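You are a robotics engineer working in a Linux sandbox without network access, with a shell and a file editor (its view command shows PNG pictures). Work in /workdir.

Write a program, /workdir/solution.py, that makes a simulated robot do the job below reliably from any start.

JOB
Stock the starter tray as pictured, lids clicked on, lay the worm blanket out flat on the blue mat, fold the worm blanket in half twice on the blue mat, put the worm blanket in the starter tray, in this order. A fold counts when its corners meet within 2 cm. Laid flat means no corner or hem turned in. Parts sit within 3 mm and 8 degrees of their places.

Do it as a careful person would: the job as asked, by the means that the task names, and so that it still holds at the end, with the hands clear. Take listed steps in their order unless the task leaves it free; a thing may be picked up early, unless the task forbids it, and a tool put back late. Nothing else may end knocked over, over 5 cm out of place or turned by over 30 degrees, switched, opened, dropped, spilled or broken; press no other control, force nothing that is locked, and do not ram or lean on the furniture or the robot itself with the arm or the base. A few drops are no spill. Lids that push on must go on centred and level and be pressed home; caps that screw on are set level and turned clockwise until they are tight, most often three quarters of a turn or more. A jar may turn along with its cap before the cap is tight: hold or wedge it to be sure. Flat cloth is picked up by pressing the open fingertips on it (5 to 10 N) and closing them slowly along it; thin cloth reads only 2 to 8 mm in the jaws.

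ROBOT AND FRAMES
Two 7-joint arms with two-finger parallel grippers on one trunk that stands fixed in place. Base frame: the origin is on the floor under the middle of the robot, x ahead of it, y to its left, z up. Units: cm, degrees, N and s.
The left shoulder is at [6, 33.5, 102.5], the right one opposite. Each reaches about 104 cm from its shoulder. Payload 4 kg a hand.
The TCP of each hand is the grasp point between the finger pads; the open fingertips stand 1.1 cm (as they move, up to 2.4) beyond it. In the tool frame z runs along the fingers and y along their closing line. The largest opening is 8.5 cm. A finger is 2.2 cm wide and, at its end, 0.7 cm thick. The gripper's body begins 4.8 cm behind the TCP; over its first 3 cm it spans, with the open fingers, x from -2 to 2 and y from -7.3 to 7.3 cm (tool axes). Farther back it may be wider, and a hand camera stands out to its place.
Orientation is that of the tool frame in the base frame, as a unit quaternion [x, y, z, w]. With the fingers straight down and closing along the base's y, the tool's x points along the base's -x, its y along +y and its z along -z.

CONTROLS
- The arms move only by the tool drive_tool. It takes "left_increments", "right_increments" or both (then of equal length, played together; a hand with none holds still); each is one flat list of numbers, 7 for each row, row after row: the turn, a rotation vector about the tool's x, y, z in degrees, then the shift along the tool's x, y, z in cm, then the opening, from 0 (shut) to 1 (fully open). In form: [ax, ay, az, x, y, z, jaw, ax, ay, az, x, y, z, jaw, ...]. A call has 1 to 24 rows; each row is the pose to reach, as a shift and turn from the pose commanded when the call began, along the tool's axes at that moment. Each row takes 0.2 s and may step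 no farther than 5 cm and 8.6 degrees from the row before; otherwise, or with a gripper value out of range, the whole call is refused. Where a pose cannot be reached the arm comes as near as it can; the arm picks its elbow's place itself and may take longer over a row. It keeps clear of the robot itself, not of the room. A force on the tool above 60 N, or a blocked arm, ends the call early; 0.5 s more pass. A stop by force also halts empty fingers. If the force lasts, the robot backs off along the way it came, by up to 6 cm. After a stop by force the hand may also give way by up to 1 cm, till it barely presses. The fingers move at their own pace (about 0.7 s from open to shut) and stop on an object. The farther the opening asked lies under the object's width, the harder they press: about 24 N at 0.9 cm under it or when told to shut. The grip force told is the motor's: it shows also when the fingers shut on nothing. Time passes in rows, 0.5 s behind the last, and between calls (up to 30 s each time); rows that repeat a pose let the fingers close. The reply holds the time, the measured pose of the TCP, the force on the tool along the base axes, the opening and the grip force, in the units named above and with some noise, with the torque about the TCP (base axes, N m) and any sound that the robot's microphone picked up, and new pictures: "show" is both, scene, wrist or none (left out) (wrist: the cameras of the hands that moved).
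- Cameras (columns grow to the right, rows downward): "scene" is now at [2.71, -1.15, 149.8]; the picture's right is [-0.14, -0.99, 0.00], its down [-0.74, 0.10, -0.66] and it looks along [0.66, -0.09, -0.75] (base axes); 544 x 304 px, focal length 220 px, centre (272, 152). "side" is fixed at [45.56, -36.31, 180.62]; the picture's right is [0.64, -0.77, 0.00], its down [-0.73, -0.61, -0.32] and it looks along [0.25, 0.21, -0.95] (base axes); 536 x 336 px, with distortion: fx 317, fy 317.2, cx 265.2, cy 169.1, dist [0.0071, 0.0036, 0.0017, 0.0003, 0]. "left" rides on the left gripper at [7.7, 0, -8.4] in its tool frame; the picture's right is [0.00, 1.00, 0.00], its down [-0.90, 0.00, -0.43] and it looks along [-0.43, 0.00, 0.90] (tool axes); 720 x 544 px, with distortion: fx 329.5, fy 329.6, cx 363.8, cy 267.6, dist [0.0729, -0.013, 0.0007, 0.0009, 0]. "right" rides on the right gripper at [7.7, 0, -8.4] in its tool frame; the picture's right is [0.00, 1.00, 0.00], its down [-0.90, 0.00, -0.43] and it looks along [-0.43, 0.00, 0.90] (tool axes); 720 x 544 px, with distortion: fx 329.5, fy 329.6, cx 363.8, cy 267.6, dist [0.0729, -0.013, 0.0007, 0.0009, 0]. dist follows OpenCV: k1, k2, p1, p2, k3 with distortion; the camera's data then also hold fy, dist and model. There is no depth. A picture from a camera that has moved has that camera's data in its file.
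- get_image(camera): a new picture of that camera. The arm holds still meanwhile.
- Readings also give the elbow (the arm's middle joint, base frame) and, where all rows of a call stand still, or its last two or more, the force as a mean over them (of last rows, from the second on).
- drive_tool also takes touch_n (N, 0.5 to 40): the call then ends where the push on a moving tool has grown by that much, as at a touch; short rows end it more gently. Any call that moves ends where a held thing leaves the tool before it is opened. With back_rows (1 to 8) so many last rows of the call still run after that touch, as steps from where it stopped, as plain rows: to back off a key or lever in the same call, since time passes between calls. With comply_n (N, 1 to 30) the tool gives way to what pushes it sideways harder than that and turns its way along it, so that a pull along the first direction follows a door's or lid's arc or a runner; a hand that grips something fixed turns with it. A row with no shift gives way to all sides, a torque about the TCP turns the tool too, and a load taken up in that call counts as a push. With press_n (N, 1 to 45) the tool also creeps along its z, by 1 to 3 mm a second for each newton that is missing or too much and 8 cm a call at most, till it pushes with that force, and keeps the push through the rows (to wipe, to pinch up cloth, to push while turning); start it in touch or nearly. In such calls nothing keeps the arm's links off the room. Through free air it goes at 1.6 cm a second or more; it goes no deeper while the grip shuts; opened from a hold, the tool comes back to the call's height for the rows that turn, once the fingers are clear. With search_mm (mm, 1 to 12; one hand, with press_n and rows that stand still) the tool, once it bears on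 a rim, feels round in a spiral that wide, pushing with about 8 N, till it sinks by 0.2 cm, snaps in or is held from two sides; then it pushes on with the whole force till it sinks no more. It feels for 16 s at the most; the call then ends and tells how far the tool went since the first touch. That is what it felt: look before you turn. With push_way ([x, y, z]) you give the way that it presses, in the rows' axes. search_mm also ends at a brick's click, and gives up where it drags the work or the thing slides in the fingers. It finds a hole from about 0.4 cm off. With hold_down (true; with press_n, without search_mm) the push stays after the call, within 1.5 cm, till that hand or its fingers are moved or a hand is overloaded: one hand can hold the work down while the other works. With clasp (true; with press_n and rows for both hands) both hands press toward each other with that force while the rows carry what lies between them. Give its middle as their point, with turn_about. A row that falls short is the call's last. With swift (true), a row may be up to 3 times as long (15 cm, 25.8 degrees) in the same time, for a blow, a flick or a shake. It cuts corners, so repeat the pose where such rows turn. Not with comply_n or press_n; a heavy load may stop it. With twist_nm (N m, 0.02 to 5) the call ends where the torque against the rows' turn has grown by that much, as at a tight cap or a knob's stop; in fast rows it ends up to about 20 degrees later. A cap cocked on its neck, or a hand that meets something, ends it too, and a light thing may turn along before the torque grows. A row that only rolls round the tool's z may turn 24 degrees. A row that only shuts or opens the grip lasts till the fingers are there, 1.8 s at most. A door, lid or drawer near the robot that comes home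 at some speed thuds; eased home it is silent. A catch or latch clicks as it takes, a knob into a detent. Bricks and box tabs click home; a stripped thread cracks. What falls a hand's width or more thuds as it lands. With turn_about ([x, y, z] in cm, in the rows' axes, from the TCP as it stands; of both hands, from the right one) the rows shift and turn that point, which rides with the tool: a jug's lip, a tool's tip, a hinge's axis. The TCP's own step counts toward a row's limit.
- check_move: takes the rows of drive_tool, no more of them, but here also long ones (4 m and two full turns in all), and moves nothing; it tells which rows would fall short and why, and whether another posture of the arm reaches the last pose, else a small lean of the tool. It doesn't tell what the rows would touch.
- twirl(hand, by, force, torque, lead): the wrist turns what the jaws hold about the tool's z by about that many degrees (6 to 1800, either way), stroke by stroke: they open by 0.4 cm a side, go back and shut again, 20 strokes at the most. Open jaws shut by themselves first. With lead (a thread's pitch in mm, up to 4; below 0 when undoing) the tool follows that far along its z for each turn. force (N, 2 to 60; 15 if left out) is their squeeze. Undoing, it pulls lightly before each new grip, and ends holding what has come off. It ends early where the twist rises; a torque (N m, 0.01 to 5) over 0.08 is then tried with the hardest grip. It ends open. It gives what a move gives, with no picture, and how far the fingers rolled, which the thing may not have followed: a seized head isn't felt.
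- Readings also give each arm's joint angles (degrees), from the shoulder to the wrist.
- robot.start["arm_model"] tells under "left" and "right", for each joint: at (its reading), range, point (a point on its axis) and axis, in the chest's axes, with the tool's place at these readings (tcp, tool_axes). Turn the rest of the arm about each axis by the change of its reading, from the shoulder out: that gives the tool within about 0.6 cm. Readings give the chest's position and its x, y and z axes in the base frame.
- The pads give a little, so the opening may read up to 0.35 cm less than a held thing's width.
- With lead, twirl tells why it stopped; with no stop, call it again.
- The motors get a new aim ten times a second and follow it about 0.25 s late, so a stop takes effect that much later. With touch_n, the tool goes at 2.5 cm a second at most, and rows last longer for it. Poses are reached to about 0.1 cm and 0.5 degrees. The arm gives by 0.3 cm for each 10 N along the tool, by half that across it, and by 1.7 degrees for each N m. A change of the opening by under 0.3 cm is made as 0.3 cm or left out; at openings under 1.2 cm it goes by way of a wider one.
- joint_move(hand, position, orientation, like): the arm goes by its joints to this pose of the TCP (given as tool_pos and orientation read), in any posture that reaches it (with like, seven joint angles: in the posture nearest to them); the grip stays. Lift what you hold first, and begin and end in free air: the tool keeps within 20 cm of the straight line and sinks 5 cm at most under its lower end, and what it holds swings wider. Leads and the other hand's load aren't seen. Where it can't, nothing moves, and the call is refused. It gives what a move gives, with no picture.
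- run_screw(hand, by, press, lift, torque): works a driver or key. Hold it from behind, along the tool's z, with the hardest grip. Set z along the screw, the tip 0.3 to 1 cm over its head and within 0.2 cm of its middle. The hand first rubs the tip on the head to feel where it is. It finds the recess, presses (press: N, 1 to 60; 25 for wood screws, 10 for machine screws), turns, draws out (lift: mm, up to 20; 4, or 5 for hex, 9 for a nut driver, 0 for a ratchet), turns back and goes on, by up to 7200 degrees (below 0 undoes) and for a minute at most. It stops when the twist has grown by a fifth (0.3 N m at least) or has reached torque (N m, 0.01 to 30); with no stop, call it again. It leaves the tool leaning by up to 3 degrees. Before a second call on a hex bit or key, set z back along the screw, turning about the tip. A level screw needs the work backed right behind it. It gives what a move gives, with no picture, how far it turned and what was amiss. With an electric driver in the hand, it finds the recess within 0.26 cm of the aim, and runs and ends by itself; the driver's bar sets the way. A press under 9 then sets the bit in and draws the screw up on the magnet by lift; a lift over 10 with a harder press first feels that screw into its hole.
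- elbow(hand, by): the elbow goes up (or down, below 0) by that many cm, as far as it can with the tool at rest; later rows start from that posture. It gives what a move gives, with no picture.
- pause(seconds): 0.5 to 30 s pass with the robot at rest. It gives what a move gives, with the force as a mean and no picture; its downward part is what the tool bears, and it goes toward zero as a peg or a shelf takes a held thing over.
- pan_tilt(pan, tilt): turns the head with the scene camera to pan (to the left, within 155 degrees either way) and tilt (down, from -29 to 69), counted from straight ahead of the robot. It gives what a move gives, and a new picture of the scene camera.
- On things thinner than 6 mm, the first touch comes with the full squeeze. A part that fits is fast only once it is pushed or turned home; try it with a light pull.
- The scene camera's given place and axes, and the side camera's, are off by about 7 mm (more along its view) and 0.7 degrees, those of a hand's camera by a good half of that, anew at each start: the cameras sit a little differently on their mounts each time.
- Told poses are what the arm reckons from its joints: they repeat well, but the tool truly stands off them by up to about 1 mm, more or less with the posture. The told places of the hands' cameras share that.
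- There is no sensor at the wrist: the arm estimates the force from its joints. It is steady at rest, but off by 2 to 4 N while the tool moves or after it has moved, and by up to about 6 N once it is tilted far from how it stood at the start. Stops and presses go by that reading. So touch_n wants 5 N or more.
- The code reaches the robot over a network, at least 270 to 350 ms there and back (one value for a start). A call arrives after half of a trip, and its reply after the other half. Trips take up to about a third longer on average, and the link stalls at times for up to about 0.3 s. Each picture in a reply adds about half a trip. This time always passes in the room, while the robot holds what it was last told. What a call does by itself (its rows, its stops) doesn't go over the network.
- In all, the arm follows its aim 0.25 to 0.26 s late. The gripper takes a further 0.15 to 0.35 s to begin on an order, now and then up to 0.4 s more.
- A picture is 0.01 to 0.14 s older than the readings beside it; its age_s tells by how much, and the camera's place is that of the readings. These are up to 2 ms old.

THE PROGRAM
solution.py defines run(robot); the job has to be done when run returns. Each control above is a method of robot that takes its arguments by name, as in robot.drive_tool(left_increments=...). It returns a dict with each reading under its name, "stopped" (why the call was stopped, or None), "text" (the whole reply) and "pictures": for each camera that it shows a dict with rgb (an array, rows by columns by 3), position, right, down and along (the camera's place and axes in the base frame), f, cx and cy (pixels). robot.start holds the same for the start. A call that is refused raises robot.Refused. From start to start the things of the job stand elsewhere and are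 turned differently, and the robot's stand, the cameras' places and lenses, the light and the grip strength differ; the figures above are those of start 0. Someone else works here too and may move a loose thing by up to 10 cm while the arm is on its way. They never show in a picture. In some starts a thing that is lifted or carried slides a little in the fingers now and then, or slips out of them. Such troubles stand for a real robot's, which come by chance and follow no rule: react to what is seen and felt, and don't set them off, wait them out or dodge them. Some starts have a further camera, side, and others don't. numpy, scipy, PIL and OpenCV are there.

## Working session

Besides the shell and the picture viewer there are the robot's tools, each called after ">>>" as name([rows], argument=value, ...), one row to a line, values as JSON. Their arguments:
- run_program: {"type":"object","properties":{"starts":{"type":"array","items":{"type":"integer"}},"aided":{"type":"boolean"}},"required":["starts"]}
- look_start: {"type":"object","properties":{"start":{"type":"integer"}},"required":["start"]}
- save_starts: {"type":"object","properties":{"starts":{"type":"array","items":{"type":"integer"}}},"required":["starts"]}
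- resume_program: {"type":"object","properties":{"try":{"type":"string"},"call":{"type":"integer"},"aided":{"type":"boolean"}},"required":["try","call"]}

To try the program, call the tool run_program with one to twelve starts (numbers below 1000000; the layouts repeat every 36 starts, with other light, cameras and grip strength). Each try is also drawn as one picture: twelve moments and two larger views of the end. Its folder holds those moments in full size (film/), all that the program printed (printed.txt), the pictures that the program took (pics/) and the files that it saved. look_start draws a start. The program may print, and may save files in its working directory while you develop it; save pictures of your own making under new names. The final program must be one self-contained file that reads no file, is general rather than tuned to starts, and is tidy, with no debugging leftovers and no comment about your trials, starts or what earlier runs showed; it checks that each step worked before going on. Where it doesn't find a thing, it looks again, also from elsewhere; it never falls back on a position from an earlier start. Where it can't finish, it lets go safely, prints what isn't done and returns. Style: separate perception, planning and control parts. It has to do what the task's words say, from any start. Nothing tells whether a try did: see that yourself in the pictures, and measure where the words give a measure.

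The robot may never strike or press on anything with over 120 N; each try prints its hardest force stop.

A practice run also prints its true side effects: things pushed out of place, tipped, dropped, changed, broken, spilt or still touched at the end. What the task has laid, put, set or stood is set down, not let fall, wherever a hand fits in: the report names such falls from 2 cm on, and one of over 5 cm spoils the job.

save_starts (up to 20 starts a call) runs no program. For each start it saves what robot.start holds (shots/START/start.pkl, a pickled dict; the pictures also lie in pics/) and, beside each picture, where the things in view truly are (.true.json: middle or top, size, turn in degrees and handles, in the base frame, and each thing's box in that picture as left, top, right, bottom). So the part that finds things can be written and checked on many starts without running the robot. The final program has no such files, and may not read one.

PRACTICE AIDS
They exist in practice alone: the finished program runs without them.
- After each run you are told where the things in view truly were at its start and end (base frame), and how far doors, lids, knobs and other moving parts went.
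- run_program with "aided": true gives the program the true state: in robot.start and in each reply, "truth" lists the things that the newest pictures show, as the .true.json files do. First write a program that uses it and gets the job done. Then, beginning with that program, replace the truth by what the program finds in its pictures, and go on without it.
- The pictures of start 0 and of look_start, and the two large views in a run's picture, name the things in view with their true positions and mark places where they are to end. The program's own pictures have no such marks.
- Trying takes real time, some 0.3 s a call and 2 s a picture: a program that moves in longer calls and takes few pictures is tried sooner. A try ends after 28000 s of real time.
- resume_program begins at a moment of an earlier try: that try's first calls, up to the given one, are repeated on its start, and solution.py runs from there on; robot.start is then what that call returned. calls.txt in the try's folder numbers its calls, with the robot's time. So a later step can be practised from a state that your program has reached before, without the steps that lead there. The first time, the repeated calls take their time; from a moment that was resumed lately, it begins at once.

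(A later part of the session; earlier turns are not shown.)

>>> run_program(starts=[48,49,50,51,52,53,54,55,56,57,58,59], aided=true)

```text
start 48: the program ran to its end; ended at 1190 s after 472 calls; force stops 1, the hardest at 60 N; side effects: blanket is still touched; picture: runs/031_start48/film.png
truly, at the start (base frame, cm): green feed jar middle [61.7, -18.3, 76.7], turned -76.0 degrees; blue grit jar middle [62.5, -25.0, 76.7], turned -90.0 degrees; red lime jar middle [54.8, -25.3, 76.7], turned 126.0 degrees; worm tea bottle middle [61.4, -43.2, 78.2], turned -140.0 degrees; green jar lid middle [59.0, -34.6, 74.7], turned -7.0 degrees; blue jar lid middle [52.3, -41.7, 74.7], turned 125.0 degrees; red jar lid middle [54.4, -18.6, 74.7], turned -18.0 degrees; yellow bottle cap middle [51.8, -7.8, 74.8], turned -147.0 degrees; worm blanket middle [65.1, 13.2, 76.0], its own corners [[63.4, 16.2, 74.3], [64.4, 1.2, 74.4], [64.3, 21.0, 77.0], [64.8, 27.5, 74.3]], 25% lying open; blue mat top [71.5, 9.5, 74.2], turned -90.0 degrees; starter tray top [78.0, -26.3, 74.4], turned -90.0 degrees; red bug viewer middle [57.5, 36.0, 76.0], turned -90.0 degrees
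truly, at the end (base frame, cm): green feed jar middle [61.7, -18.3, 76.7], turned -76.0 degrees; blue grit jar middle [62.5, -25.0, 76.7], turned -90.0 degrees; red lime jar middle [54.8, -25.3, 76.7], turned 126.0 degrees; worm tea bottle middle [61.4, -43.2, 78.2], turned -140.0 degrees; green jar lid middle [59.0, -34.6, 74.7], turned -7.0 degrees; blue jar lid middle [52.3, -41.7, 74.7], turned 125.0 degrees; red jar lid middle [54.4, -18.6, 74.7], turned -18.0 degrees; yellow bottle cap middle [51.7, -7.6, 74.8], turned -135.0 degrees; worm blanket middle [61.7, -11.7, 79.7], its own corners [[55.0, -12.4, 74.1], [66.8, 3.5, 75.1], [63.9, -2.0, 74.3], [55.1, -16.5, 78.8]], 23% lying open; blue mat top [71.5, 9.5, 74.2], turned -90.0 degrees; starter tray top [78.0, -26.3, 74.4], turned -90.0 degrees; starter tray middle [78.0, -29.5, 75.5], turned -90.0 degrees; red bug viewer middle [57.5, 36.0, 76.0], turned -90.0 degrees; starter kit leaflet middle [101.7, -29.6, 87.3], turned -90.0 degrees; green t-shirt middle [76.2, 41.9, 76.6], its own corners (two of the hem, then the upper outer ends) [[78.0, 41.1, 74.1], [74.6, 47.0, 74.1], [72.4, 50.6, 74.5], [82.8, 34.6, 74.1]], the middle of its top edge [76.2, 53.4, 74.1], 23% lying open; yellow bug viewer middle [57.5, 44.5, 76.0], turned -90.0 degrees
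CRASH SystemError: out of time

start 49: the program ran to its end; ended at 993 s after 361 calls; force stops 0; side effects: blanket is still touched; picture: runs/031_start49/film.png
truly, at the start (base frame, cm): green feed jar middle [62.6, -15.1, 76.7], turned -8.0 degrees; blue grit jar middle [52.2, 1.6, 76.9], turned -111.0 degrees; red lime jar middle [63.2, -46.0, 76.7], turned -149.0 degrees; worm tea bottle middle [63.3, -40.0, 78.2], turned 11.0 degrees; green jar lid middle [56.6, -31.1, 74.7], turned 81.0 degrees; blue jar lid middle [56.8, -38.1, 74.7], turned -19.0 degrees; red jar lid middle [59.7, -24.4, 74.7], turned -109.0 degrees; yellow bottle cap middle [56.4, -18.6, 74.8], turned 24.0 degrees; worm blanket middle [65.8, 6.7, 76.2], its own corners [[66.0, 10.8, 74.3], [58.1, -1.7, 76.2], [71.4, 11.2, 78.8], [71.8, 18.0, 74.3]], 25% lying open; blue mat top [71.5, 9.5, 74.2], turned -90.0 degrees; starter tray top [78.0, -26.3, 74.4], turned -90.0 degrees; red bug viewer middle [57.5, 36.0, 76.0], turned -90.0 degrees; starter tray middle [78.0, -29.5, 75.5], turned -90.0 degrees
truly, at the end (base frame, cm): green feed jar middle [64.3, -15.7, 75.8], turned 39.0 degrees; blue grit jar middle [52.2, 1.6, 76.9], turned -111.0 degrees; red lime jar middle [63.2, -46.0, 76.7], turned -149.0 degrees; worm tea bottle middle [63.3, -40.0, 78.2], turned 11.0 degrees; green jar lid middle [56.6, -31.1, 74.7], turned 81.0 degrees; blue jar lid middle [56.8, -38.1, 74.7], turned -19.0 degrees; red jar lid middle [59.7, -24.4, 74.7], turned -109.0 degrees; yellow bottle cap middle [55.9, -19.4, 74.8], turned 25.0 degrees; worm blanket middle [62.3, 10.9, 75.9], its own corners [[59.7, 10.2, 74.4], [62.9, -7.0, 74.3], [61.4, -3.0, 74.7], [62.7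, 16.5, 79.4]], 34% lying open; blue mat top [71.5, 9.5, 74.2], turned -90.0 degrees; starter tray top [78.0, -26.3, 74.4], turned -90.0 degrees; red bug viewer middle [57.5, 36.0, 76.0], turned -90.0 degrees; yellow bug viewer middle [57.5, 44.5, 76.0], turned -90.0 degrees; green t-shirt middle [76.2, 41.9, 76.6], its own corners (two of the hem, then the upper outer ends) [[78.0, 41.1, 74.1], [74.6, 47.0, 74.1], [72.4, 50.6, 74.5], [82.8, 34.6, 74.1]], the middle of its top edge [76.2, 53.4, 74.1], 23% lying open; starter tray middle [78.0, -29.5, 75.5], turned -90.0 degrees
CRASH SystemError: out of time

start 50: the program ran to its end; ended at 1295 s after 496 calls; force stops 0; side effects: blanket is still touched; picture: runs/031_start50/film.png
truly, at the start (base frame, cm): green feed jar middle [63.2, -15.9, 76.7], turned -88.0 degrees; blue grit jar middle [63.0, -37.0, 76.7], turned -161.0 degrees; red lime jar middle [55.4, -42.0, 76.7], turned 12.0 degrees; worm tea bottle middle [61.6, -43.7, 78.2], turned 69.0 degrees; green jar lid middle [58.8, -28.6, 74.7], turned -62.0 degrees; blue jar lid middle [55.8, -35.0, 74.7], turned -94.0 degrees; red jar lid middle [55.9, -20.1, 74.7], turned -106.0 degrees; yellow bottle cap middle [54.4, -14.7, 74.8], turned -79.0 degrees; worm blanket middle [72.2, 12.2, 76.3], its own corners [[71.6, 15.7, 74.3], [62.7, 5.4, 75.9], [75.4, 17.3, 75.9], [78.2, 22.4, 75.2]], 24% lying open; blue mat top [71.5, 9.5, 74.2], turned -90.0 degrees; starter tray top [78.0, -26.3, 74.4], turned -90.0 degrees; red bug viewer middle [57.5, 36.0, 76.0], turned -90.0 degrees; yellow bug viewer middle [57.5, 44.5, 76.0], turned -90.0 degrees
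truly, at the end (base frame, cm): green feed jar middle [63.7, -16.8, 75.8], turned -101.0 degrees; blue grit jar middle [63.0, -37.0, 76.7], turned -161.0 degrees; red lime jar middle [55.4, -42.0, 76.7], turned 12.0 degrees; worm tea bottle middle [61.6, -43.7, 78.2], turned 69.0 degrees; green jar lid middle [58.8, -28.6, 74.7], turned -62.0 degrees; blue jar lid middle [55.8, -35.0, 74.7], turned -94.0 degrees; red jar lid middle [55.9, -20.1, 74.7], turned -106.0 degrees; yellow bottle cap middle [53.3, -14.6, 74.8], turned -62.0 degrees; worm blanket middle [60.9, 5.3, 74.7], its own corners [[52.8, 26.4, 76.8], [73.9, -2.9, 74.3], [56.2, -16.6, 77.1], [73.0, 13.5, 75.5]], 55% lying open; blue mat top [71.5, 9.5, 74.2], turned -90.0 degrees; starter tray top [78.0, -26.3, 74.4], turned -90.0 degrees; red bug viewer middle [57.5, 36.0, 76.0], turned -90.0 degrees; yellow bug viewer middle [57.5, 44.5, 76.0], turned -90.0 degrees; green t-shirt middle [76.2, 41.9, 76.6], its own corners (two of the hem, then the upper outer ends) [[78.0, 41.1, 74.1], [74.6, 47.0, 74.1], [72.4, 50.6, 74.5], [82.8, 34.6, 74.1]], the middle of its top edge [76.2, 53.4, 74.1], 23% lying open; starter tray middle [78.0, -29.5, 75.5], turned -90.0 degrees
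CRASH SystemError: out of time

start 51: the program ran to its end; ended at 978 s after 328 calls; force stops 0; side effects: blanket is still touched; picture: runs/031_start51/film.png
truly, at the start (base frame, cm): green feed jar middle [63.4, -19.2, 76.7], turned -90.0 degrees; blue grit jar middle [59.2, -38.7, 76.7], turned 20.0 degrees; red lime jar middle [62.5, -29.0, 76.7], turned -99.0 degrees; worm tea bottle middle [58.8, -44.5, 78.2], turned -90.0 degrees; green jar lid middle [55.6, -32.5, 74.7], turned -95.0 degrees; blue jar lid middle [53.0, -40.2, 74.7], turned 79.0 degrees; red jar lid middle [57.9, -17.4, 74.7], turned -86.0 degrees; yellow bottle cap middle [52.4, -17.8, 74.8], turned 24.0 degrees; worm blanket middle [71.5, 10.5, 76.5], its own corners [[70.3, 14.7, 74.4], [65.6, 0.5, 74.3], [71.9, 16.3, 79.5], [76.0, 23.1, 74.3]], 22% lying open; starter tray top [78.0, -26.3, 74.4], turned -90.0 degrees; red bug viewer middle [57.5, 36.0, 76.0], turned -90.0 degrees; starter tray middle [78.0, -29.5, 75.5], turned -90.0 degrees; yellow bug viewer middle [57.5, 44.5, 76.0], turned -90.0 degrees; green t-shirt middle [76.2, 41.9, 76.6], its own corners (two of the hem, then the upper outer ends) [[78.0, 41.1, 74.1], [74.6, 47.0, 74.1], [72.4, 50.6, 74.5], [82.8, 34.6, 74.1]], the middle of its top edge [76.2, 53.4, 74.1], 23% lying open
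truly, at the end (base frame, cm): green feed jar middle [63.1, -14.7, 75.8], turned -178.0 degrees; blue grit jar middle [59.2, -38.7, 76.7], turned 20.0 degrees; red lime jar middle [62.5, -29.0, 76.7], turned -99.0 degrees; worm tea bottle middle [58.8, -44.5, 78.2], turned -90.0 degrees; green jar lid middle [55.6, -32.5, 74.7], turned -95.0 degrees; blue jar lid middle [53.0, -40.2, 74.7], turned 79.0 degrees; red jar lid middle [53.2, -9.0, 74.9], turned -78.0 degrees; yellow bottle cap middle [52.4, -17.8, 74.8], turned 24.0 degrees; worm blanket middle [70.4, 9.5, 74.4], its own corners [[84.5, -7.5, 74.3], [83.9, 26.9, 74.4], [56.7, 26.6, 75.8], [57.5, -7.8, 75.7]], 93% lying open; starter tray top [78.0, -26.3, 74.4], turned -90.0 degrees; red bug viewer middle [57.5, 36.0, 76.0], turned -90.0 degrees; green t-shirt middle [76.2, 41.9, 76.6], its own corners (two of the hem, then the upper outer ends) [[78.0, 41.1, 74.1], [74.6, 47.0, 74.1], [72.4, 50.6, 74.5], [82.8, 34.6, 74.1]], the middle of its top edge [76.2, 53.4, 74.1], 24% lying open; yellow bug viewer middle [57.5, 44.5, 76.0], turned -90.0 degrees; starter tray middle [78.0, -29.5, 75.5], turned -90.0 degrees; starter kit leaflet middle [103.1, -30.1, 87.3], turned -90.0 degrees
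CRASH SystemError: out of time

start 52: the program ran to its end; ended at 1374 s after 544 calls; force stops 0; side effects: blanket is still touched; picture: runs/031_start52/film.png
truly, at the start (base frame, cm): green feed jar middle [61.8, -18.8, 76.7], turned -27.0 degrees; blue grit jar middle [63.5, -24.8, 76.7], turned -96.0 degrees; red lime jar middle [53.3, -44.9, 76.7], turned -163.0 degrees; worm tea bottle middle [60.2, -40.7, 78.2], turned 16.0 degrees; green jar lid middle [58.8, -31.5, 74.7], turned 172.0 degrees; blue jar lid middle [53.6, -38.9, 74.7], turned -72.0 degrees; red jar lid middle [53.8, -21.3, 74.7], turned 27.0 degrees; yellow bottle cap middle [55.0, -14.6, 74.8], turned 123.0 degrees; worm blanket middle [65.9, 9.8, 76.5], its own corners [[63.7, 12.1, 74.3], [60.8, -2.7, 75.7], [69.2, 17.7, 76.3], [68.9, 20.7, 74.3]], 24% lying open; blue mat top [71.5, 9.5, 74.2], turned -90.0 degrees; starter tray top [78.0, -26.3, 74.4], turned -90.0 degrees; red bug viewer middle [57.5, 36.0, 76.0], turned -90.0 degrees; starter tray middle [78.0, -29.5, 75.5], turned -90.0 degrees; yellow bug viewer middle [57.5, 44.5, 76.0], turned -90.0 degrees
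truly, at the end (base frame, cm): green feed jar middle [61.8, -18.8, 76.7], turned -27.0 degrees; blue grit jar middle [63.5, -24.8, 76.7], turned -96.0 degrees; red lime jar middle [53.3, -44.9, 76.7], turned -163.0 degrees; worm tea bottle middle [60.2, -40.7, 78.2], turned 16.0 degrees; green jar lid middle [58.8, -31.5, 74.7], turned 172.0 degrees; blue jar lid middle [53.6, -38.9, 74.7], turned -72.0 degrees; red jar lid middle [53.8, -21.3, 74.7], turned 27.0 degrees; yellow bottle cap middle [52.9, -14.4, 74.8], turned 155.0 degrees; worm blanket middle [67.7, 10.6, 74.5], its own corners [[80.8, 29.5, 74.3], [80.6, -7.6, 74.3], [55.6, -6.9, 74.3], [57.9, 22.5, 74.3]], 90% lying open; blue mat top [71.5, 9.5, 74.2], turned -90.0 degrees; starter tray top [78.0, -26.3, 74.4], turned -90.0 degrees; red bug viewer middle [57.5, 36.0, 76.0], turned -90.0 degrees; yellow bug viewer middle [57.5, 44.5, 76.0], turned -90.0 degrees; green t-shirt middle [76.2, 41.9, 76.6], its own corners (two of the hem, then the upper outer ends) [[78.0, 41.1, 74.1], [74.6, 47.0, 74.1], [72.4, 50.6, 74.5], [82.8, 34.6, 74.1]], the middle of its top edge [76.2, 53.4, 74.1], 23% lying open; starter tray middle [78.0, -29.5, 75.5], turned -90.0 degrees
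CRASH SystemError: out of time

start 53: the program ran to its end; ended at 1048 s after 389 calls; force stops 0; side effects: blanket is still touched; picture: runs/031_start53/film.png
truly, at the start (base frame, cm): green feed jar middle [61.4, -14.8, 76.7], turned -97.0 degrees; blue grit jar middle [62.8, -29.9, 76.7], turned -56.0 degrees; red lime jar middle [55.4, -37.4, 76.7], turned -166.0 degrees; worm tea bottle middle [55.1, -45.0, 78.2], turned -24.0 degrees; green jar lid middle [55.2, -30.7, 74.7], turned -78.0 degrees; blue jar lid middle [62.4, -41.9, 74.7], turned 117.0 degrees; red jar lid middle [58.7, -22.7, 74.7], turned -85.0 degrees; yellow bottle cap middle [54.5, -15.9, 74.8], turned 99.0 degrees; worm blanket middle [76.5, 11.6, 76.5], its own corners [[77.4, 15.5, 74.5], [68.0, 3.6, 74.4], [83.2, 17.1, 76.8], [84.3, 22.9, 74.3]], 23% lying open; blue mat top [71.5, 9.5, 74.2], turned -90.0 degrees; starter tray top [78.0, -26.3, 74.4], turned -90.0 degrees; starter tray middle [78.0, -29.5, 75.5], turned -90.0 degrees; red bug viewer middle [57.5, 36.0, 76.0], turned -90.0 degrees
truly, at the end (base frame, cm): green feed jar middle [57.3, -20.5, 75.8], turned -129.0 degrees; blue grit jar middle [62.8, -29.9, 76.7], turned -56.0 degrees; red lime jar middle [55.4, -37.4, 76.7], turned -166.0 degrees; worm tea bottle middle [55.1, -45.0, 78.2], turned -24.0 degrees; green jar lid middle [55.2, -30.7, 74.7], turned -78.0 degrees; blue jar lid middle [62.4, -41.9, 74.7], turned 117.0 degrees; red jar lid middle [59.7, -24.8, 74.7], turned -86.0 degrees; yellow bottle cap middle [82.3, -9.5, 75.0], turned 121.0 degrees; worm blanket middle [68.2, 8.8, 74.4], its own corners [[81.2, -8.7, 76.4], [81.9, 27.6, 74.7], [54.3, 27.3, 74.4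], [56.1, -10.3, 74.6]], 96% lying open; blue mat top [71.5, 9.5, 74.2], turned -90.0 degrees; starter tray top [78.0, -26.3, 74.4], turned -90.0 degrees; red bug viewer middle [57.5, 36.0, 76.0], turned -90.0 degrees; yellow bug viewer middle [57.5, 44.5, 76.0], turned -90.0 degrees; green t-shirt middle [76.2, 41.9, 76.6], its own corners (two of the hem, then the upper outer ends) [[78.0, 41.1, 74.1], [74.6, 47.0, 74.1], [72.4, 50.6, 74.5], [82.8, 34.6, 74.1]], the middle of its top edge [76.2, 53.4, 74.1], 23% lying open; starter tray middle [78.0, -29.5, 75.5], turned -90.0 degrees
CRASH SystemError: out of time

start 54: the program ran to its end; ended at 1140 s after 423 calls; force stops 0; side effects: blanket is still touched; picture: runs/031_start54/film.png
truly, at the start (base frame, cm): green feed jar middle [62.3, -20.9, 76.7], turned -85.0 degrees; blue grit jar middle [59.5, -28.1, 76.7], turned 108.0 degrees; red lime jar middle [55.2, -34.5, 76.7], turned 177.0 degrees; worm tea bottle middle [62.3, -42.2, 78.2], turned -89.0 degrees; green jar lid middle [54.3, -43.5, 74.7], turned -179.0 degrees; blue jar lid middle [53.0, -28.8, 74.7], turned -6.0 degrees; red jar lid middle [56.0, -18.4, 74.7], turned -99.0 degrees; yellow bottle cap middle [60.0, -33.9, 74.8], turned 97.0 degrees; worm blanket middle [72.1, 1.1, 76.5], its own corners [[70.7, 4.9, 74.3], [68.4, -9.7, 74.3], [68.6, 4.9, 79.1], [76.1, 14.7, 74.3]], 22% lying open; blue mat top [71.5, 9.5, 74.2], turned -90.0 degrees; starter tray top [78.0, -26.3, 74.4], turned -90.0 degrees; starter tray middle [78.0, -29.5, 75.5], turned -90.0 degrees; red bug viewer middle [57.5, 36.0, 76.0], turned -90.0 degrees
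truly, at the end (base frame, cm): green feed jar middle [62.3, -20.9, 76.7], turned -85.0 degrees; blue grit jar middle [59.5, -28.1, 76.7], turned 108.0 degrees; red lime jar middle [55.2, -34.5, 76.7], turned 177.0 degrees; worm tea bottle middle [62.3, -42.2, 78.2], turned -89.0 degrees; green jar lid middle [54.3, -43.5, 74.7], turned -179.0 degrees; blue jar lid middle [53.0, -28.8, 74.7], turned -6.0 degrees; red jar lid middle [85.7, -9.2, 74.9], turned -61.0 degrees; yellow bottle cap middle [60.0, -33.9, 74.8], turned 97.0 degrees; worm blanket middle [65.2, 5.3, 95.3], its own corners [[63.9, 27.0, 96.1], [64.1, -5.9, 94.5], [65.5, -12.0, 96.1], [62.9, 14.0, 87.2]], 20% lying open; blue mat top [71.5, 9.5, 74.2], turned -90.0 degrees; starter tray top [78.0, -26.3, 74.4], turned -90.0 degrees; red bug viewer middle [57.5, 36.0, 76.0], turned -90.0 degrees; green t-shirt middle [76.3, 41.9, 76.6], its own corners (two of the hem, then the upper outer ends) [[78.0, 41.1, 74.1], [74.6, 47.0, 74.1], [72.4, 50.6, 74.5], [82.8, 34.6, 74.1]], the middle of its top edge [76.2, 53.4, 74.1], 24% lying open; yellow bug viewer middle [57.5, 44.5, 76.0], turned -90.0 degrees; starter tray middle [78.0, -29.5, 75.5], turned -90.0 degrees; starter kit leaflet middle [101.3, -26.2, 87.3], turned -94.0 degrees
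CRASH SystemError: out of time

start 55: the program ran to its end; ended at 1255 s after 474 calls; force stops 0; side effects: blanket is still touched; picture: runs/031_start55/film.png
truly, at the start (base frame, cm): green feed jar middle [62.3, -17.6, 76.7], turned -89.0 degrees; blue grit jar middle [63.1, -28.5, 76.7], turned -91.0 degrees; red lime jar middle [62.7, -34.4, 76.7], turned -62.0 degrees; worm tea bottle middle [56.2, -44.7, 78.2], turned -120.0 degrees; green jar lid middle [57.3, -27.8, 74.7], turned -80.0 degrees; blue jar lid middle [56.3, -37.2, 74.7], turned -86.0 degrees; red jar lid middle [55.6, -20.4, 74.7], turned -76.0 degrees; yellow bottle cap middle [54.9, -14.2, 74.8], turned -87.0 degrees; worm blanket middle [70.1, 13.3, 76.3], its own corners [[67.9, 16.3, 74.4], [67.7, 1.2, 74.5], [69.2, 20.3, 75.7], [70.1, 27.7, 74.3]], 23% lying open; starter tray top [78.0, -26.3, 74.4], turned -90.0 degrees; red bug viewer middle [57.5, 36.0, 76.0], turned -90.0 degrees; yellow bug viewer middle [57.5, 44.5, 76.0], turned -90.0 degrees; green t-shirt middle [76.2, 41.9, 76.6], its own corners (two of the hem, then the upper outer ends) [[78.0, 41.1, 74.1], [74.6, 47.0, 74.1], [72.4, 50.6, 74.5], [82.8, 34.6, 74.1]], the middle of its top edge [76.2, 53.4, 74.1], 23% lying open; starter tray middle [78.0, -29.5, 75.5], turned -90.0 degrees
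truly, at the end (base frame, cm): green feed jar middle [62.3, -17.6, 76.7], turned -89.0 degrees; blue grit jar middle [63.1, -28.5, 76.7], turned -91.0 degrees; red lime jar middle [62.7, -34.4, 76.7], turned -62.0 degrees; worm tea bottle middle [56.2, -44.7, 78.2], turned -120.0 degrees; green jar lid middle [57.3, -27.8, 74.7], turned -80.0 degrees; blue jar lid middle [56.3, -37.2, 74.7], turned -86.0 degrees; red jar lid middle [55.6, -20.4, 74.7], turned -76.0 degrees; yellow bottle cap middle [53.9, -14.3, 74.8], turned -98.0 degrees; worm blanket middle [62.5, -9.3, 86.1], its own corners [[61.9, -4.8, 74.3], [61.0, -18.8, 102.1], [63.8, -14.7, 83.0], [60.5, 5.3, 74.7]], 20% lying open; blue mat top [71.5, 9.5, 74.2], turned -90.0 degrees; starter tray top [78.0, -26.3, 74.4], turned -90.0 degrees; red bug viewer middle [57.5, 36.0, 76.0], turned -90.0 degrees; starter tray middle [78.0, -29.5, 75.5], turned -90.0 degrees; green t-shirt middle [76.2, 41.9, 76.6], its own corners (two of the hem, then the upper outer ends) [[78.0, 41.1, 74.1], [74.6, 47.0, 74.1], [72.4, 50.6, 74.5], [82.8, 34.6, 74.1]], the middle of its top edge [76.2, 53.4, 74.1], 23% lying open; yellow bug viewer middle [57.5, 44.5, 76.0], turned -90.0 degrees
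CRASH SystemError: out of time

start 56: the program ran to its end; ended at 1241 s after 465 calls; force stops 0; side effects: blanket is still touched; picture: runs/031_start56/film.png
truly, at the start (base frame, cm): green feed jar middle [63.3, -19.0, 76.7], turned -84.0 degrees; blue grit jar middle [61.0, -26.9, 76.7], turned -74.0 degrees; red lime jar middle [62.9, -37.3, 76.7], turned 67.0 degrees; worm tea bottle middle [53.8, -44.6, 78.2], turned -158.0 degrees; green jar lid middle [54.6, -31.3, 74.7], turned -3.0 degrees; blue jar lid middle [55.9, -38.0, 74.7], turned 37.0 degrees; red jar lid middle [55.9, -20.4, 74.7], turned -78.0 degrees; yellow bottle cap middle [56.5, -15.1, 74.8], turned -102.0 degrees; worm blanket middle [68.8, 9.6, 76.3], its own corners [[66.7, 12.5, 74.3], [64.1, -2.4, 74.7], [66.6, 14.2, 79.0], [72.0, 21.1, 74.3]], 22% lying open; blue mat top [71.5, 9.5, 74.2], turned -90.0 degrees; starter tray top [78.0, -26.3, 74.4], turned -90.0 degrees; red bug viewer middle [57.5, 36.0, 76.0], turned -90.0 degrees; starter tray middle [78.0, -29.5, 75.5], turned -90.0 degrees; yellow bug viewer middle [57.5, 44.5, 76.0], turned -90.0 degrees
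truly, at the end (base frame, cm): green feed jar middle [63.3, -19.0, 76.7], turned -84.0 degrees; blue grit jar middle [61.0, -26.9, 76.7], turned -74.0 degrees; red lime jar middle [62.9, -37.3, 76.7], turned 67.0 degrees; worm tea bottle middle [53.8, -44.6, 78.2], turned -158.0 degrees; green jar lid middle [54.6, -31.3, 74.7], turned -3.0 degrees; blue jar lid middle [55.9, -38.0, 74.7], turned 37.0 degrees; red jar lid middle [55.9, -20.4, 74.7], turned -78.0 degrees; yellow bottle cap middle [54.5, -16.6, 74.8], turned -92.0 degrees; worm blanket middle [62.6, -13.8, 86.9], its own corners [[56.4, -14.1, 74.1], [57.0, -16.2, 95.3], [56.8, -15.9, 88.8], [67.6, -4.3, 76.1]], 17% lying open; blue mat top [71.5, 9.5, 74.2], turned -90.0 degrees; starter tray top [78.0, -26.3, 74.4], turned -90.0 degrees; red bug viewer middle [57.5, 36.0, 76.0], turned -90.0 degrees; starter tray middle [78.0, -29.5, 75.5], turned -90.0 degrees; yellow bug viewer middle [57.5, 44.5, 76.0], turned -90.0 degrees; green t-shirt middle [76.2, 41.9, 76.6], its own corners (two of the hem, then the upper outer ends) [[78.0, 41.1, 74.1], [74.6, 47.0, 74.1], [72.4, 50.6, 74.5], [82.8, 34.6, 74.1]], the middle of its top edge [76.2, 53.4, 74.1], 23% lying open
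CRASH SystemError: out of time

start 57: the program ran to its end; ended at 1137 s after 429 calls; force stops 0; side effects: blanket is still touched; picture: runs/031_start57/film.png
truly, at the start (base frame, cm): green feed jar middle [62.4, -17.6, 76.7], turned -1.0 degrees; blue grit jar middle [62.4, -23.1, 76.7], turned 174.0 degrees; red lime jar middle [55.7, -36.8, 76.7], turned -49.0 degrees; worm tea bottle middle [60.3, -44.5, 78.2], turned -61.0 degrees; green jar lid middle [58.8, -29.8, 74.7], turned -104.0 degrees; blue jar lid middle [53.0, -44.1, 74.7], turned 118.0 degrees; red jar lid middle [56.8, -22.5, 74.7], turned -90.0 degrees; yellow bottle cap middle [55.6, -17.2, 74.8], turned 146.0 degrees; worm blanket middle [72.7, 12.1, 76.3], its own corners [[72.0, 15.6, 74.3], [67.3, 0.9, 74.3], [68.4, 16.2, 79.1], [78.4, 25.5, 74.3]], 23% lying open; blue mat top [71.5, 9.5, 74.2], turned -90.0 degrees; starter tray top [78.0, -26.3, 74.4], turned -90.0 degrees; red bug viewer middle [57.5, 36.0, 76.0], turned -90.0 degrees; yellow bug viewer middle [57.5, 44.5, 76.0], turned -90.0 degrees; starter tray middle [78.0, -29.5, 75.5], turned -90.0 degrees; green t-shirt middle [76.2, 41.9, 76.6], its own corners (two of the hem, then the upper outer ends) [[78.0, 41.1, 74.1], [74.6, 47.0, 74.1], [72.4, 50.6, 74.5], [82.8, 34.6, 74.1]], the middle of its top edge [76.2, 53.4, 74.1], 23% lying open
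truly, at the end (base frame, cm): green feed jar middle [62.4, -17.6, 76.7], turned -1.0 degrees; blue grit jar middle [62.4, -23.1, 76.7], turned 174.0 degrees; red lime jar middle [55.7, -36.8, 76.7], turned -49.0 degrees; worm tea bottle middle [60.3, -44.5, 78.2], turned -61.0 degrees; green jar lid middle [58.8, -29.8, 74.7], turned -104.0 degrees; blue jar lid middle [53.0, -44.1, 74.7], turned 118.0 degrees; red jar lid middle [56.8, -22.5, 74.7], turned -90.0 degrees; yellow bottle cap middle [55.2, -16.1, 74.8], turned 166.0 degrees; worm blanket middle [69.6, 6.5, 74.9], its own corners [[80.9, 15.5, 74.3], [80.8, 14.6, 75.9], [59.0, 16.9, 74.3], [57.9, 15.7, 74.3]], 45% lying open; blue mat top [71.5, 9.5, 74.2], turned -90.0 degrees; starter tray top [78.0, -26.3, 74.4], turned -90.0 degrees; red bug viewer middle [57.5, 36.0, 76.0], turned -90.0 degrees; green t-shirt middle [76.2, 41.9, 76.6], its own corners (two of the hem, then the upper outer ends) [[78.0, 41.1, 74.1], [74.6, 47.0, 74.1], [72.4, 50.6, 74.5], [82.8, 34.6, 74.1]], the middle of its top edge [76.2, 53.4, 74.1], 23% lying open; starter tray middle [78.0, -29.5, 75.5], turned -90.0 degrees; yellow bug viewer middle [57.5, 44.5, 76.0], turned -90.0 degrees; starter kit leaflet middle [101.8, -26.0, 87.3], turned -93.0 degrees
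CRASH SystemError: out of time

start 58: the program ran to its end; ended at 965 s after 354 calls; force stops 0; side effects: blanket is still touched; picture: runs/031_start58/film.png
truly, at the start (base frame, cm): green feed jar middle [60.7, -18.7, 76.7], turned -80.0 degrees; blue grit jar middle [61.4, -26.9, 76.7], turned -91.0 degrees; red lime jar middle [62.1, -32.8, 76.7], turned -78.0 degrees; worm tea bottle middle [61.5, -42.8, 78.2], turned -113.0 degrees; green jar lid middle [55.1, -25.0, 74.7], turned 51.0 degrees; blue jar lid middle [54.1, -36.7, 74.7], turned -92.0 degrees; red jar lid middle [53.9, -43.6, 74.7], turned -111.0 degrees; yellow bottle cap middle [54.1, -13.2, 74.8], turned -94.0 degrees; worm blanket middle [75.5, 12.0, 76.3], its own corners [[74.0, 16.2, 74.3], [71.0, 1.7, 74.4], [74.9, 13.7, 80.2], [76.4, 25.1, 74.3]], 22% lying open; blue mat top [71.5, 9.5, 74.2], turned -90.0 degrees; starter tray top [78.0, -26.3, 74.4], turned -90.0 degrees; starter tray middle [78.0, -29.5, 75.5], turned -90.0 degrees; red bug viewer middle [57.5, 36.0, 76.0], turned -90.0 degrees; yellow bug viewer middle [57.5, 44.5, 76.0], turned -90.0 degrees
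truly, at the end (base frame, cm): green feed jar middle [60.7, -18.7, 76.7], turned -80.0 degrees; blue grit jar middle [61.4, -26.9, 76.7], turned -91.0 degrees; red lime jar middle [62.1, -32.8, 76.7], turned -78.0 degrees; worm tea bottle middle [61.5, -42.8, 78.2], turned -113.0 degrees; green jar lid middle [55.1, -25.0, 74.7], turned 51.0 degrees; blue jar lid middle [54.1, -36.7, 74.7], turned -92.0 degrees; red jar lid middle [53.9, -43.6, 74.7], turned -111.0 degrees; yellow bottle cap middle [52.9, -12.5, 74.8], turned -72.0 degrees; worm blanket middle [61.6, 13.3, 79.2], its own corners [[60.8, 30.7, 89.6], [68.2, 6.0, 74.3], [53.6, -6.2, 75.0], [60.9, 13.1, 74.4]], 30% lying open; blue mat top [71.5, 9.5, 74.2], turned -90.0 degrees; starter tray top [78.0, -26.3, 74.4], turned -90.0 degrees; red bug viewer middle [57.5, 36.0, 76.0], turned -90.0 degrees; yellow bug viewer middle [57.5, 44.5, 76.0], turned -90.0 degrees; green t-shirt middle [76.2, 41.9, 76.6], its own corners (two of the hem, then the upper outer ends) [[78.0, 41.1, 74.1], [74.6, 47.0, 74.1], [72.4, 50.6, 74.5], [82.8, 34.6, 74.1]], the middle of its top edge [76.2, 53.4, 74.1], 23% lying open; starter tray middle [78.0, -29.5, 75.5], turned -90.0 degrees
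CRASH SystemError: out of time

start 59: the program ran to its end; ended at 1226 s after 470 calls; force stops 0; side effects: blanket is still touched; picture: runs/031_start59/film.png
truly, at the start (base frame, cm): green feed jar middle [59.6, -14.8, 76.7], turned -45.0 degrees; blue grit jar middle [60.6, -26.7, 76.7], turned 88.0 degrees; red lime jar middle [52.9, -43.9, 76.7], turned 123.0 degrees; worm tea bottle middle [59.5, -44.0, 78.2], turned 104.0 degrees; green jar lid middle [54.7, -27.5, 74.7], turned 165.0 degrees; blue jar lid middle [59.9, -37.2, 74.7], turned 62.0 degrees; red jar lid middle [58.1, -21.2, 74.7], turned -87.0 degrees; yellow bottle cap middle [52.2, -19.1, 74.8], turned 87.0 degrees; worm blanket middle [70.7, 3.4, 76.4], its own corners [[69.8, 5.5, 74.3], [65.8, -9.2, 74.3], [66.5, 2.5, 80.0], [75.0, 13.3, 74.3]], 22% lying open; blue mat top [71.5, 9.5, 74.2], turned -90.0 degrees; starter tray top [78.0, -26.3, 74.4], turned -90.0 degrees; red bug viewer middle [57.5, 36.0, 76.0], turned -90.0 degrees; starter tray middle [78.0, -29.5, 75.5], turned -90.0 degrees; yellow bug viewer middle [57.5, 44.5, 76.0], turned -90.0 degrees; green t-shirt middle [76.2, 41.9, 76.6], its own corners (two of the hem, then the upper outer ends) [[78.0, 41.1, 74.1], [74.6, 47.0, 74.1], [72.4, 50.6, 74.5], [82.8, 34.6, 74.1]], the middle of its top edge [76.2, 53.4, 74.1], 23% lying open
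truly, at the end (base frame, cm): green feed jar middle [55.2, -17.9, 76.7], turned -68.0 degrees; blue grit jar middle [60.6, -26.7, 76.7], turned 88.0 degrees; red lime jar middle [52.9, -43.9, 76.7], turned 123.0 degrees; worm tea bottle middle [59.5, -44.0, 78.2], turned 104.0 degrees; green jar lid middle [54.7, -27.5, 74.7], turned 165.0 degrees; blue jar lid middle [59.9, -37.2, 74.7], turned 62.0 degrees; red jar lid middle [58.1, -21.2, 74.7], turned -87.0 degrees; yellow bottle cap middle [52.2, -19.1, 74.8], turned 87.0 degrees; worm blanket middle [70.7, 11.1, 74.4], its own corners [[83.2, 30.4, 74.3], [84.9, -7.0, 74.5], [57.6, -7.8, 74.3], [57.1, 27.5, 74.3]], 96% lying open; blue mat top [71.5, 9.5, 74.2], turned -90.0 degrees; starter tray top [78.0, -26.3, 74.4], turned -90.0 degrees; green t-shirt middle [76.2, 41.9, 76.6], its own corners (two of the hem, then the upper outer ends) [[78.0, 41.1, 74.1], [74.6, 47.0, 74.1], [72.4, 50.6, 74.5], [82.8, 34.6, 74.1]], the middle of its top edge [76.2, 53.4, 74.1], 23% lying open; starter tray middle [78.0, -29.5, 75.5], turned -90.0 degrees; red bug viewer middle [57.5, 36.0, 76.0], turned -90.0 degrees; starter kit leaflet middle [101.4, -27.4, 87.3], turned -90.0 degrees; yellow bug viewer middle [57.5, 44.5, 76.0], turned -90.0 degrees
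CRASH SystemError: out of time
```

```bash
cd /workdir; ls; ls runs | tail -30; wc -l src/*.py
```

```text
dev
exp
old
pics
runs
shots
solution.py
src
start0
tools
v
025_start22
025_start23
026_start23
027_start23
028_start23
029_start23
030_start36
030_start37
030_start38
030_start39
030_start40
030_start41
030_start42
030_start43
030_start44
030_start45
030_start46
030_start47
031_start48
031_start49
031_start50
031_start51
031_start52
031_start53
031_start54
031_start55
031_start56
031_start57
031_start58
031_start59
   72 src/00_head.py
   86 src/10_camera.py
  204 src/20_parts.py
  374 src/30_cloth.py
   97 src/40_plan.py
  319 src/45_plan_cloth.py
  131 src/50_control.py
  234 src/60_stock.py
  419 src/70_blanket.py
   18 src/90_run.py
 1954 total
```

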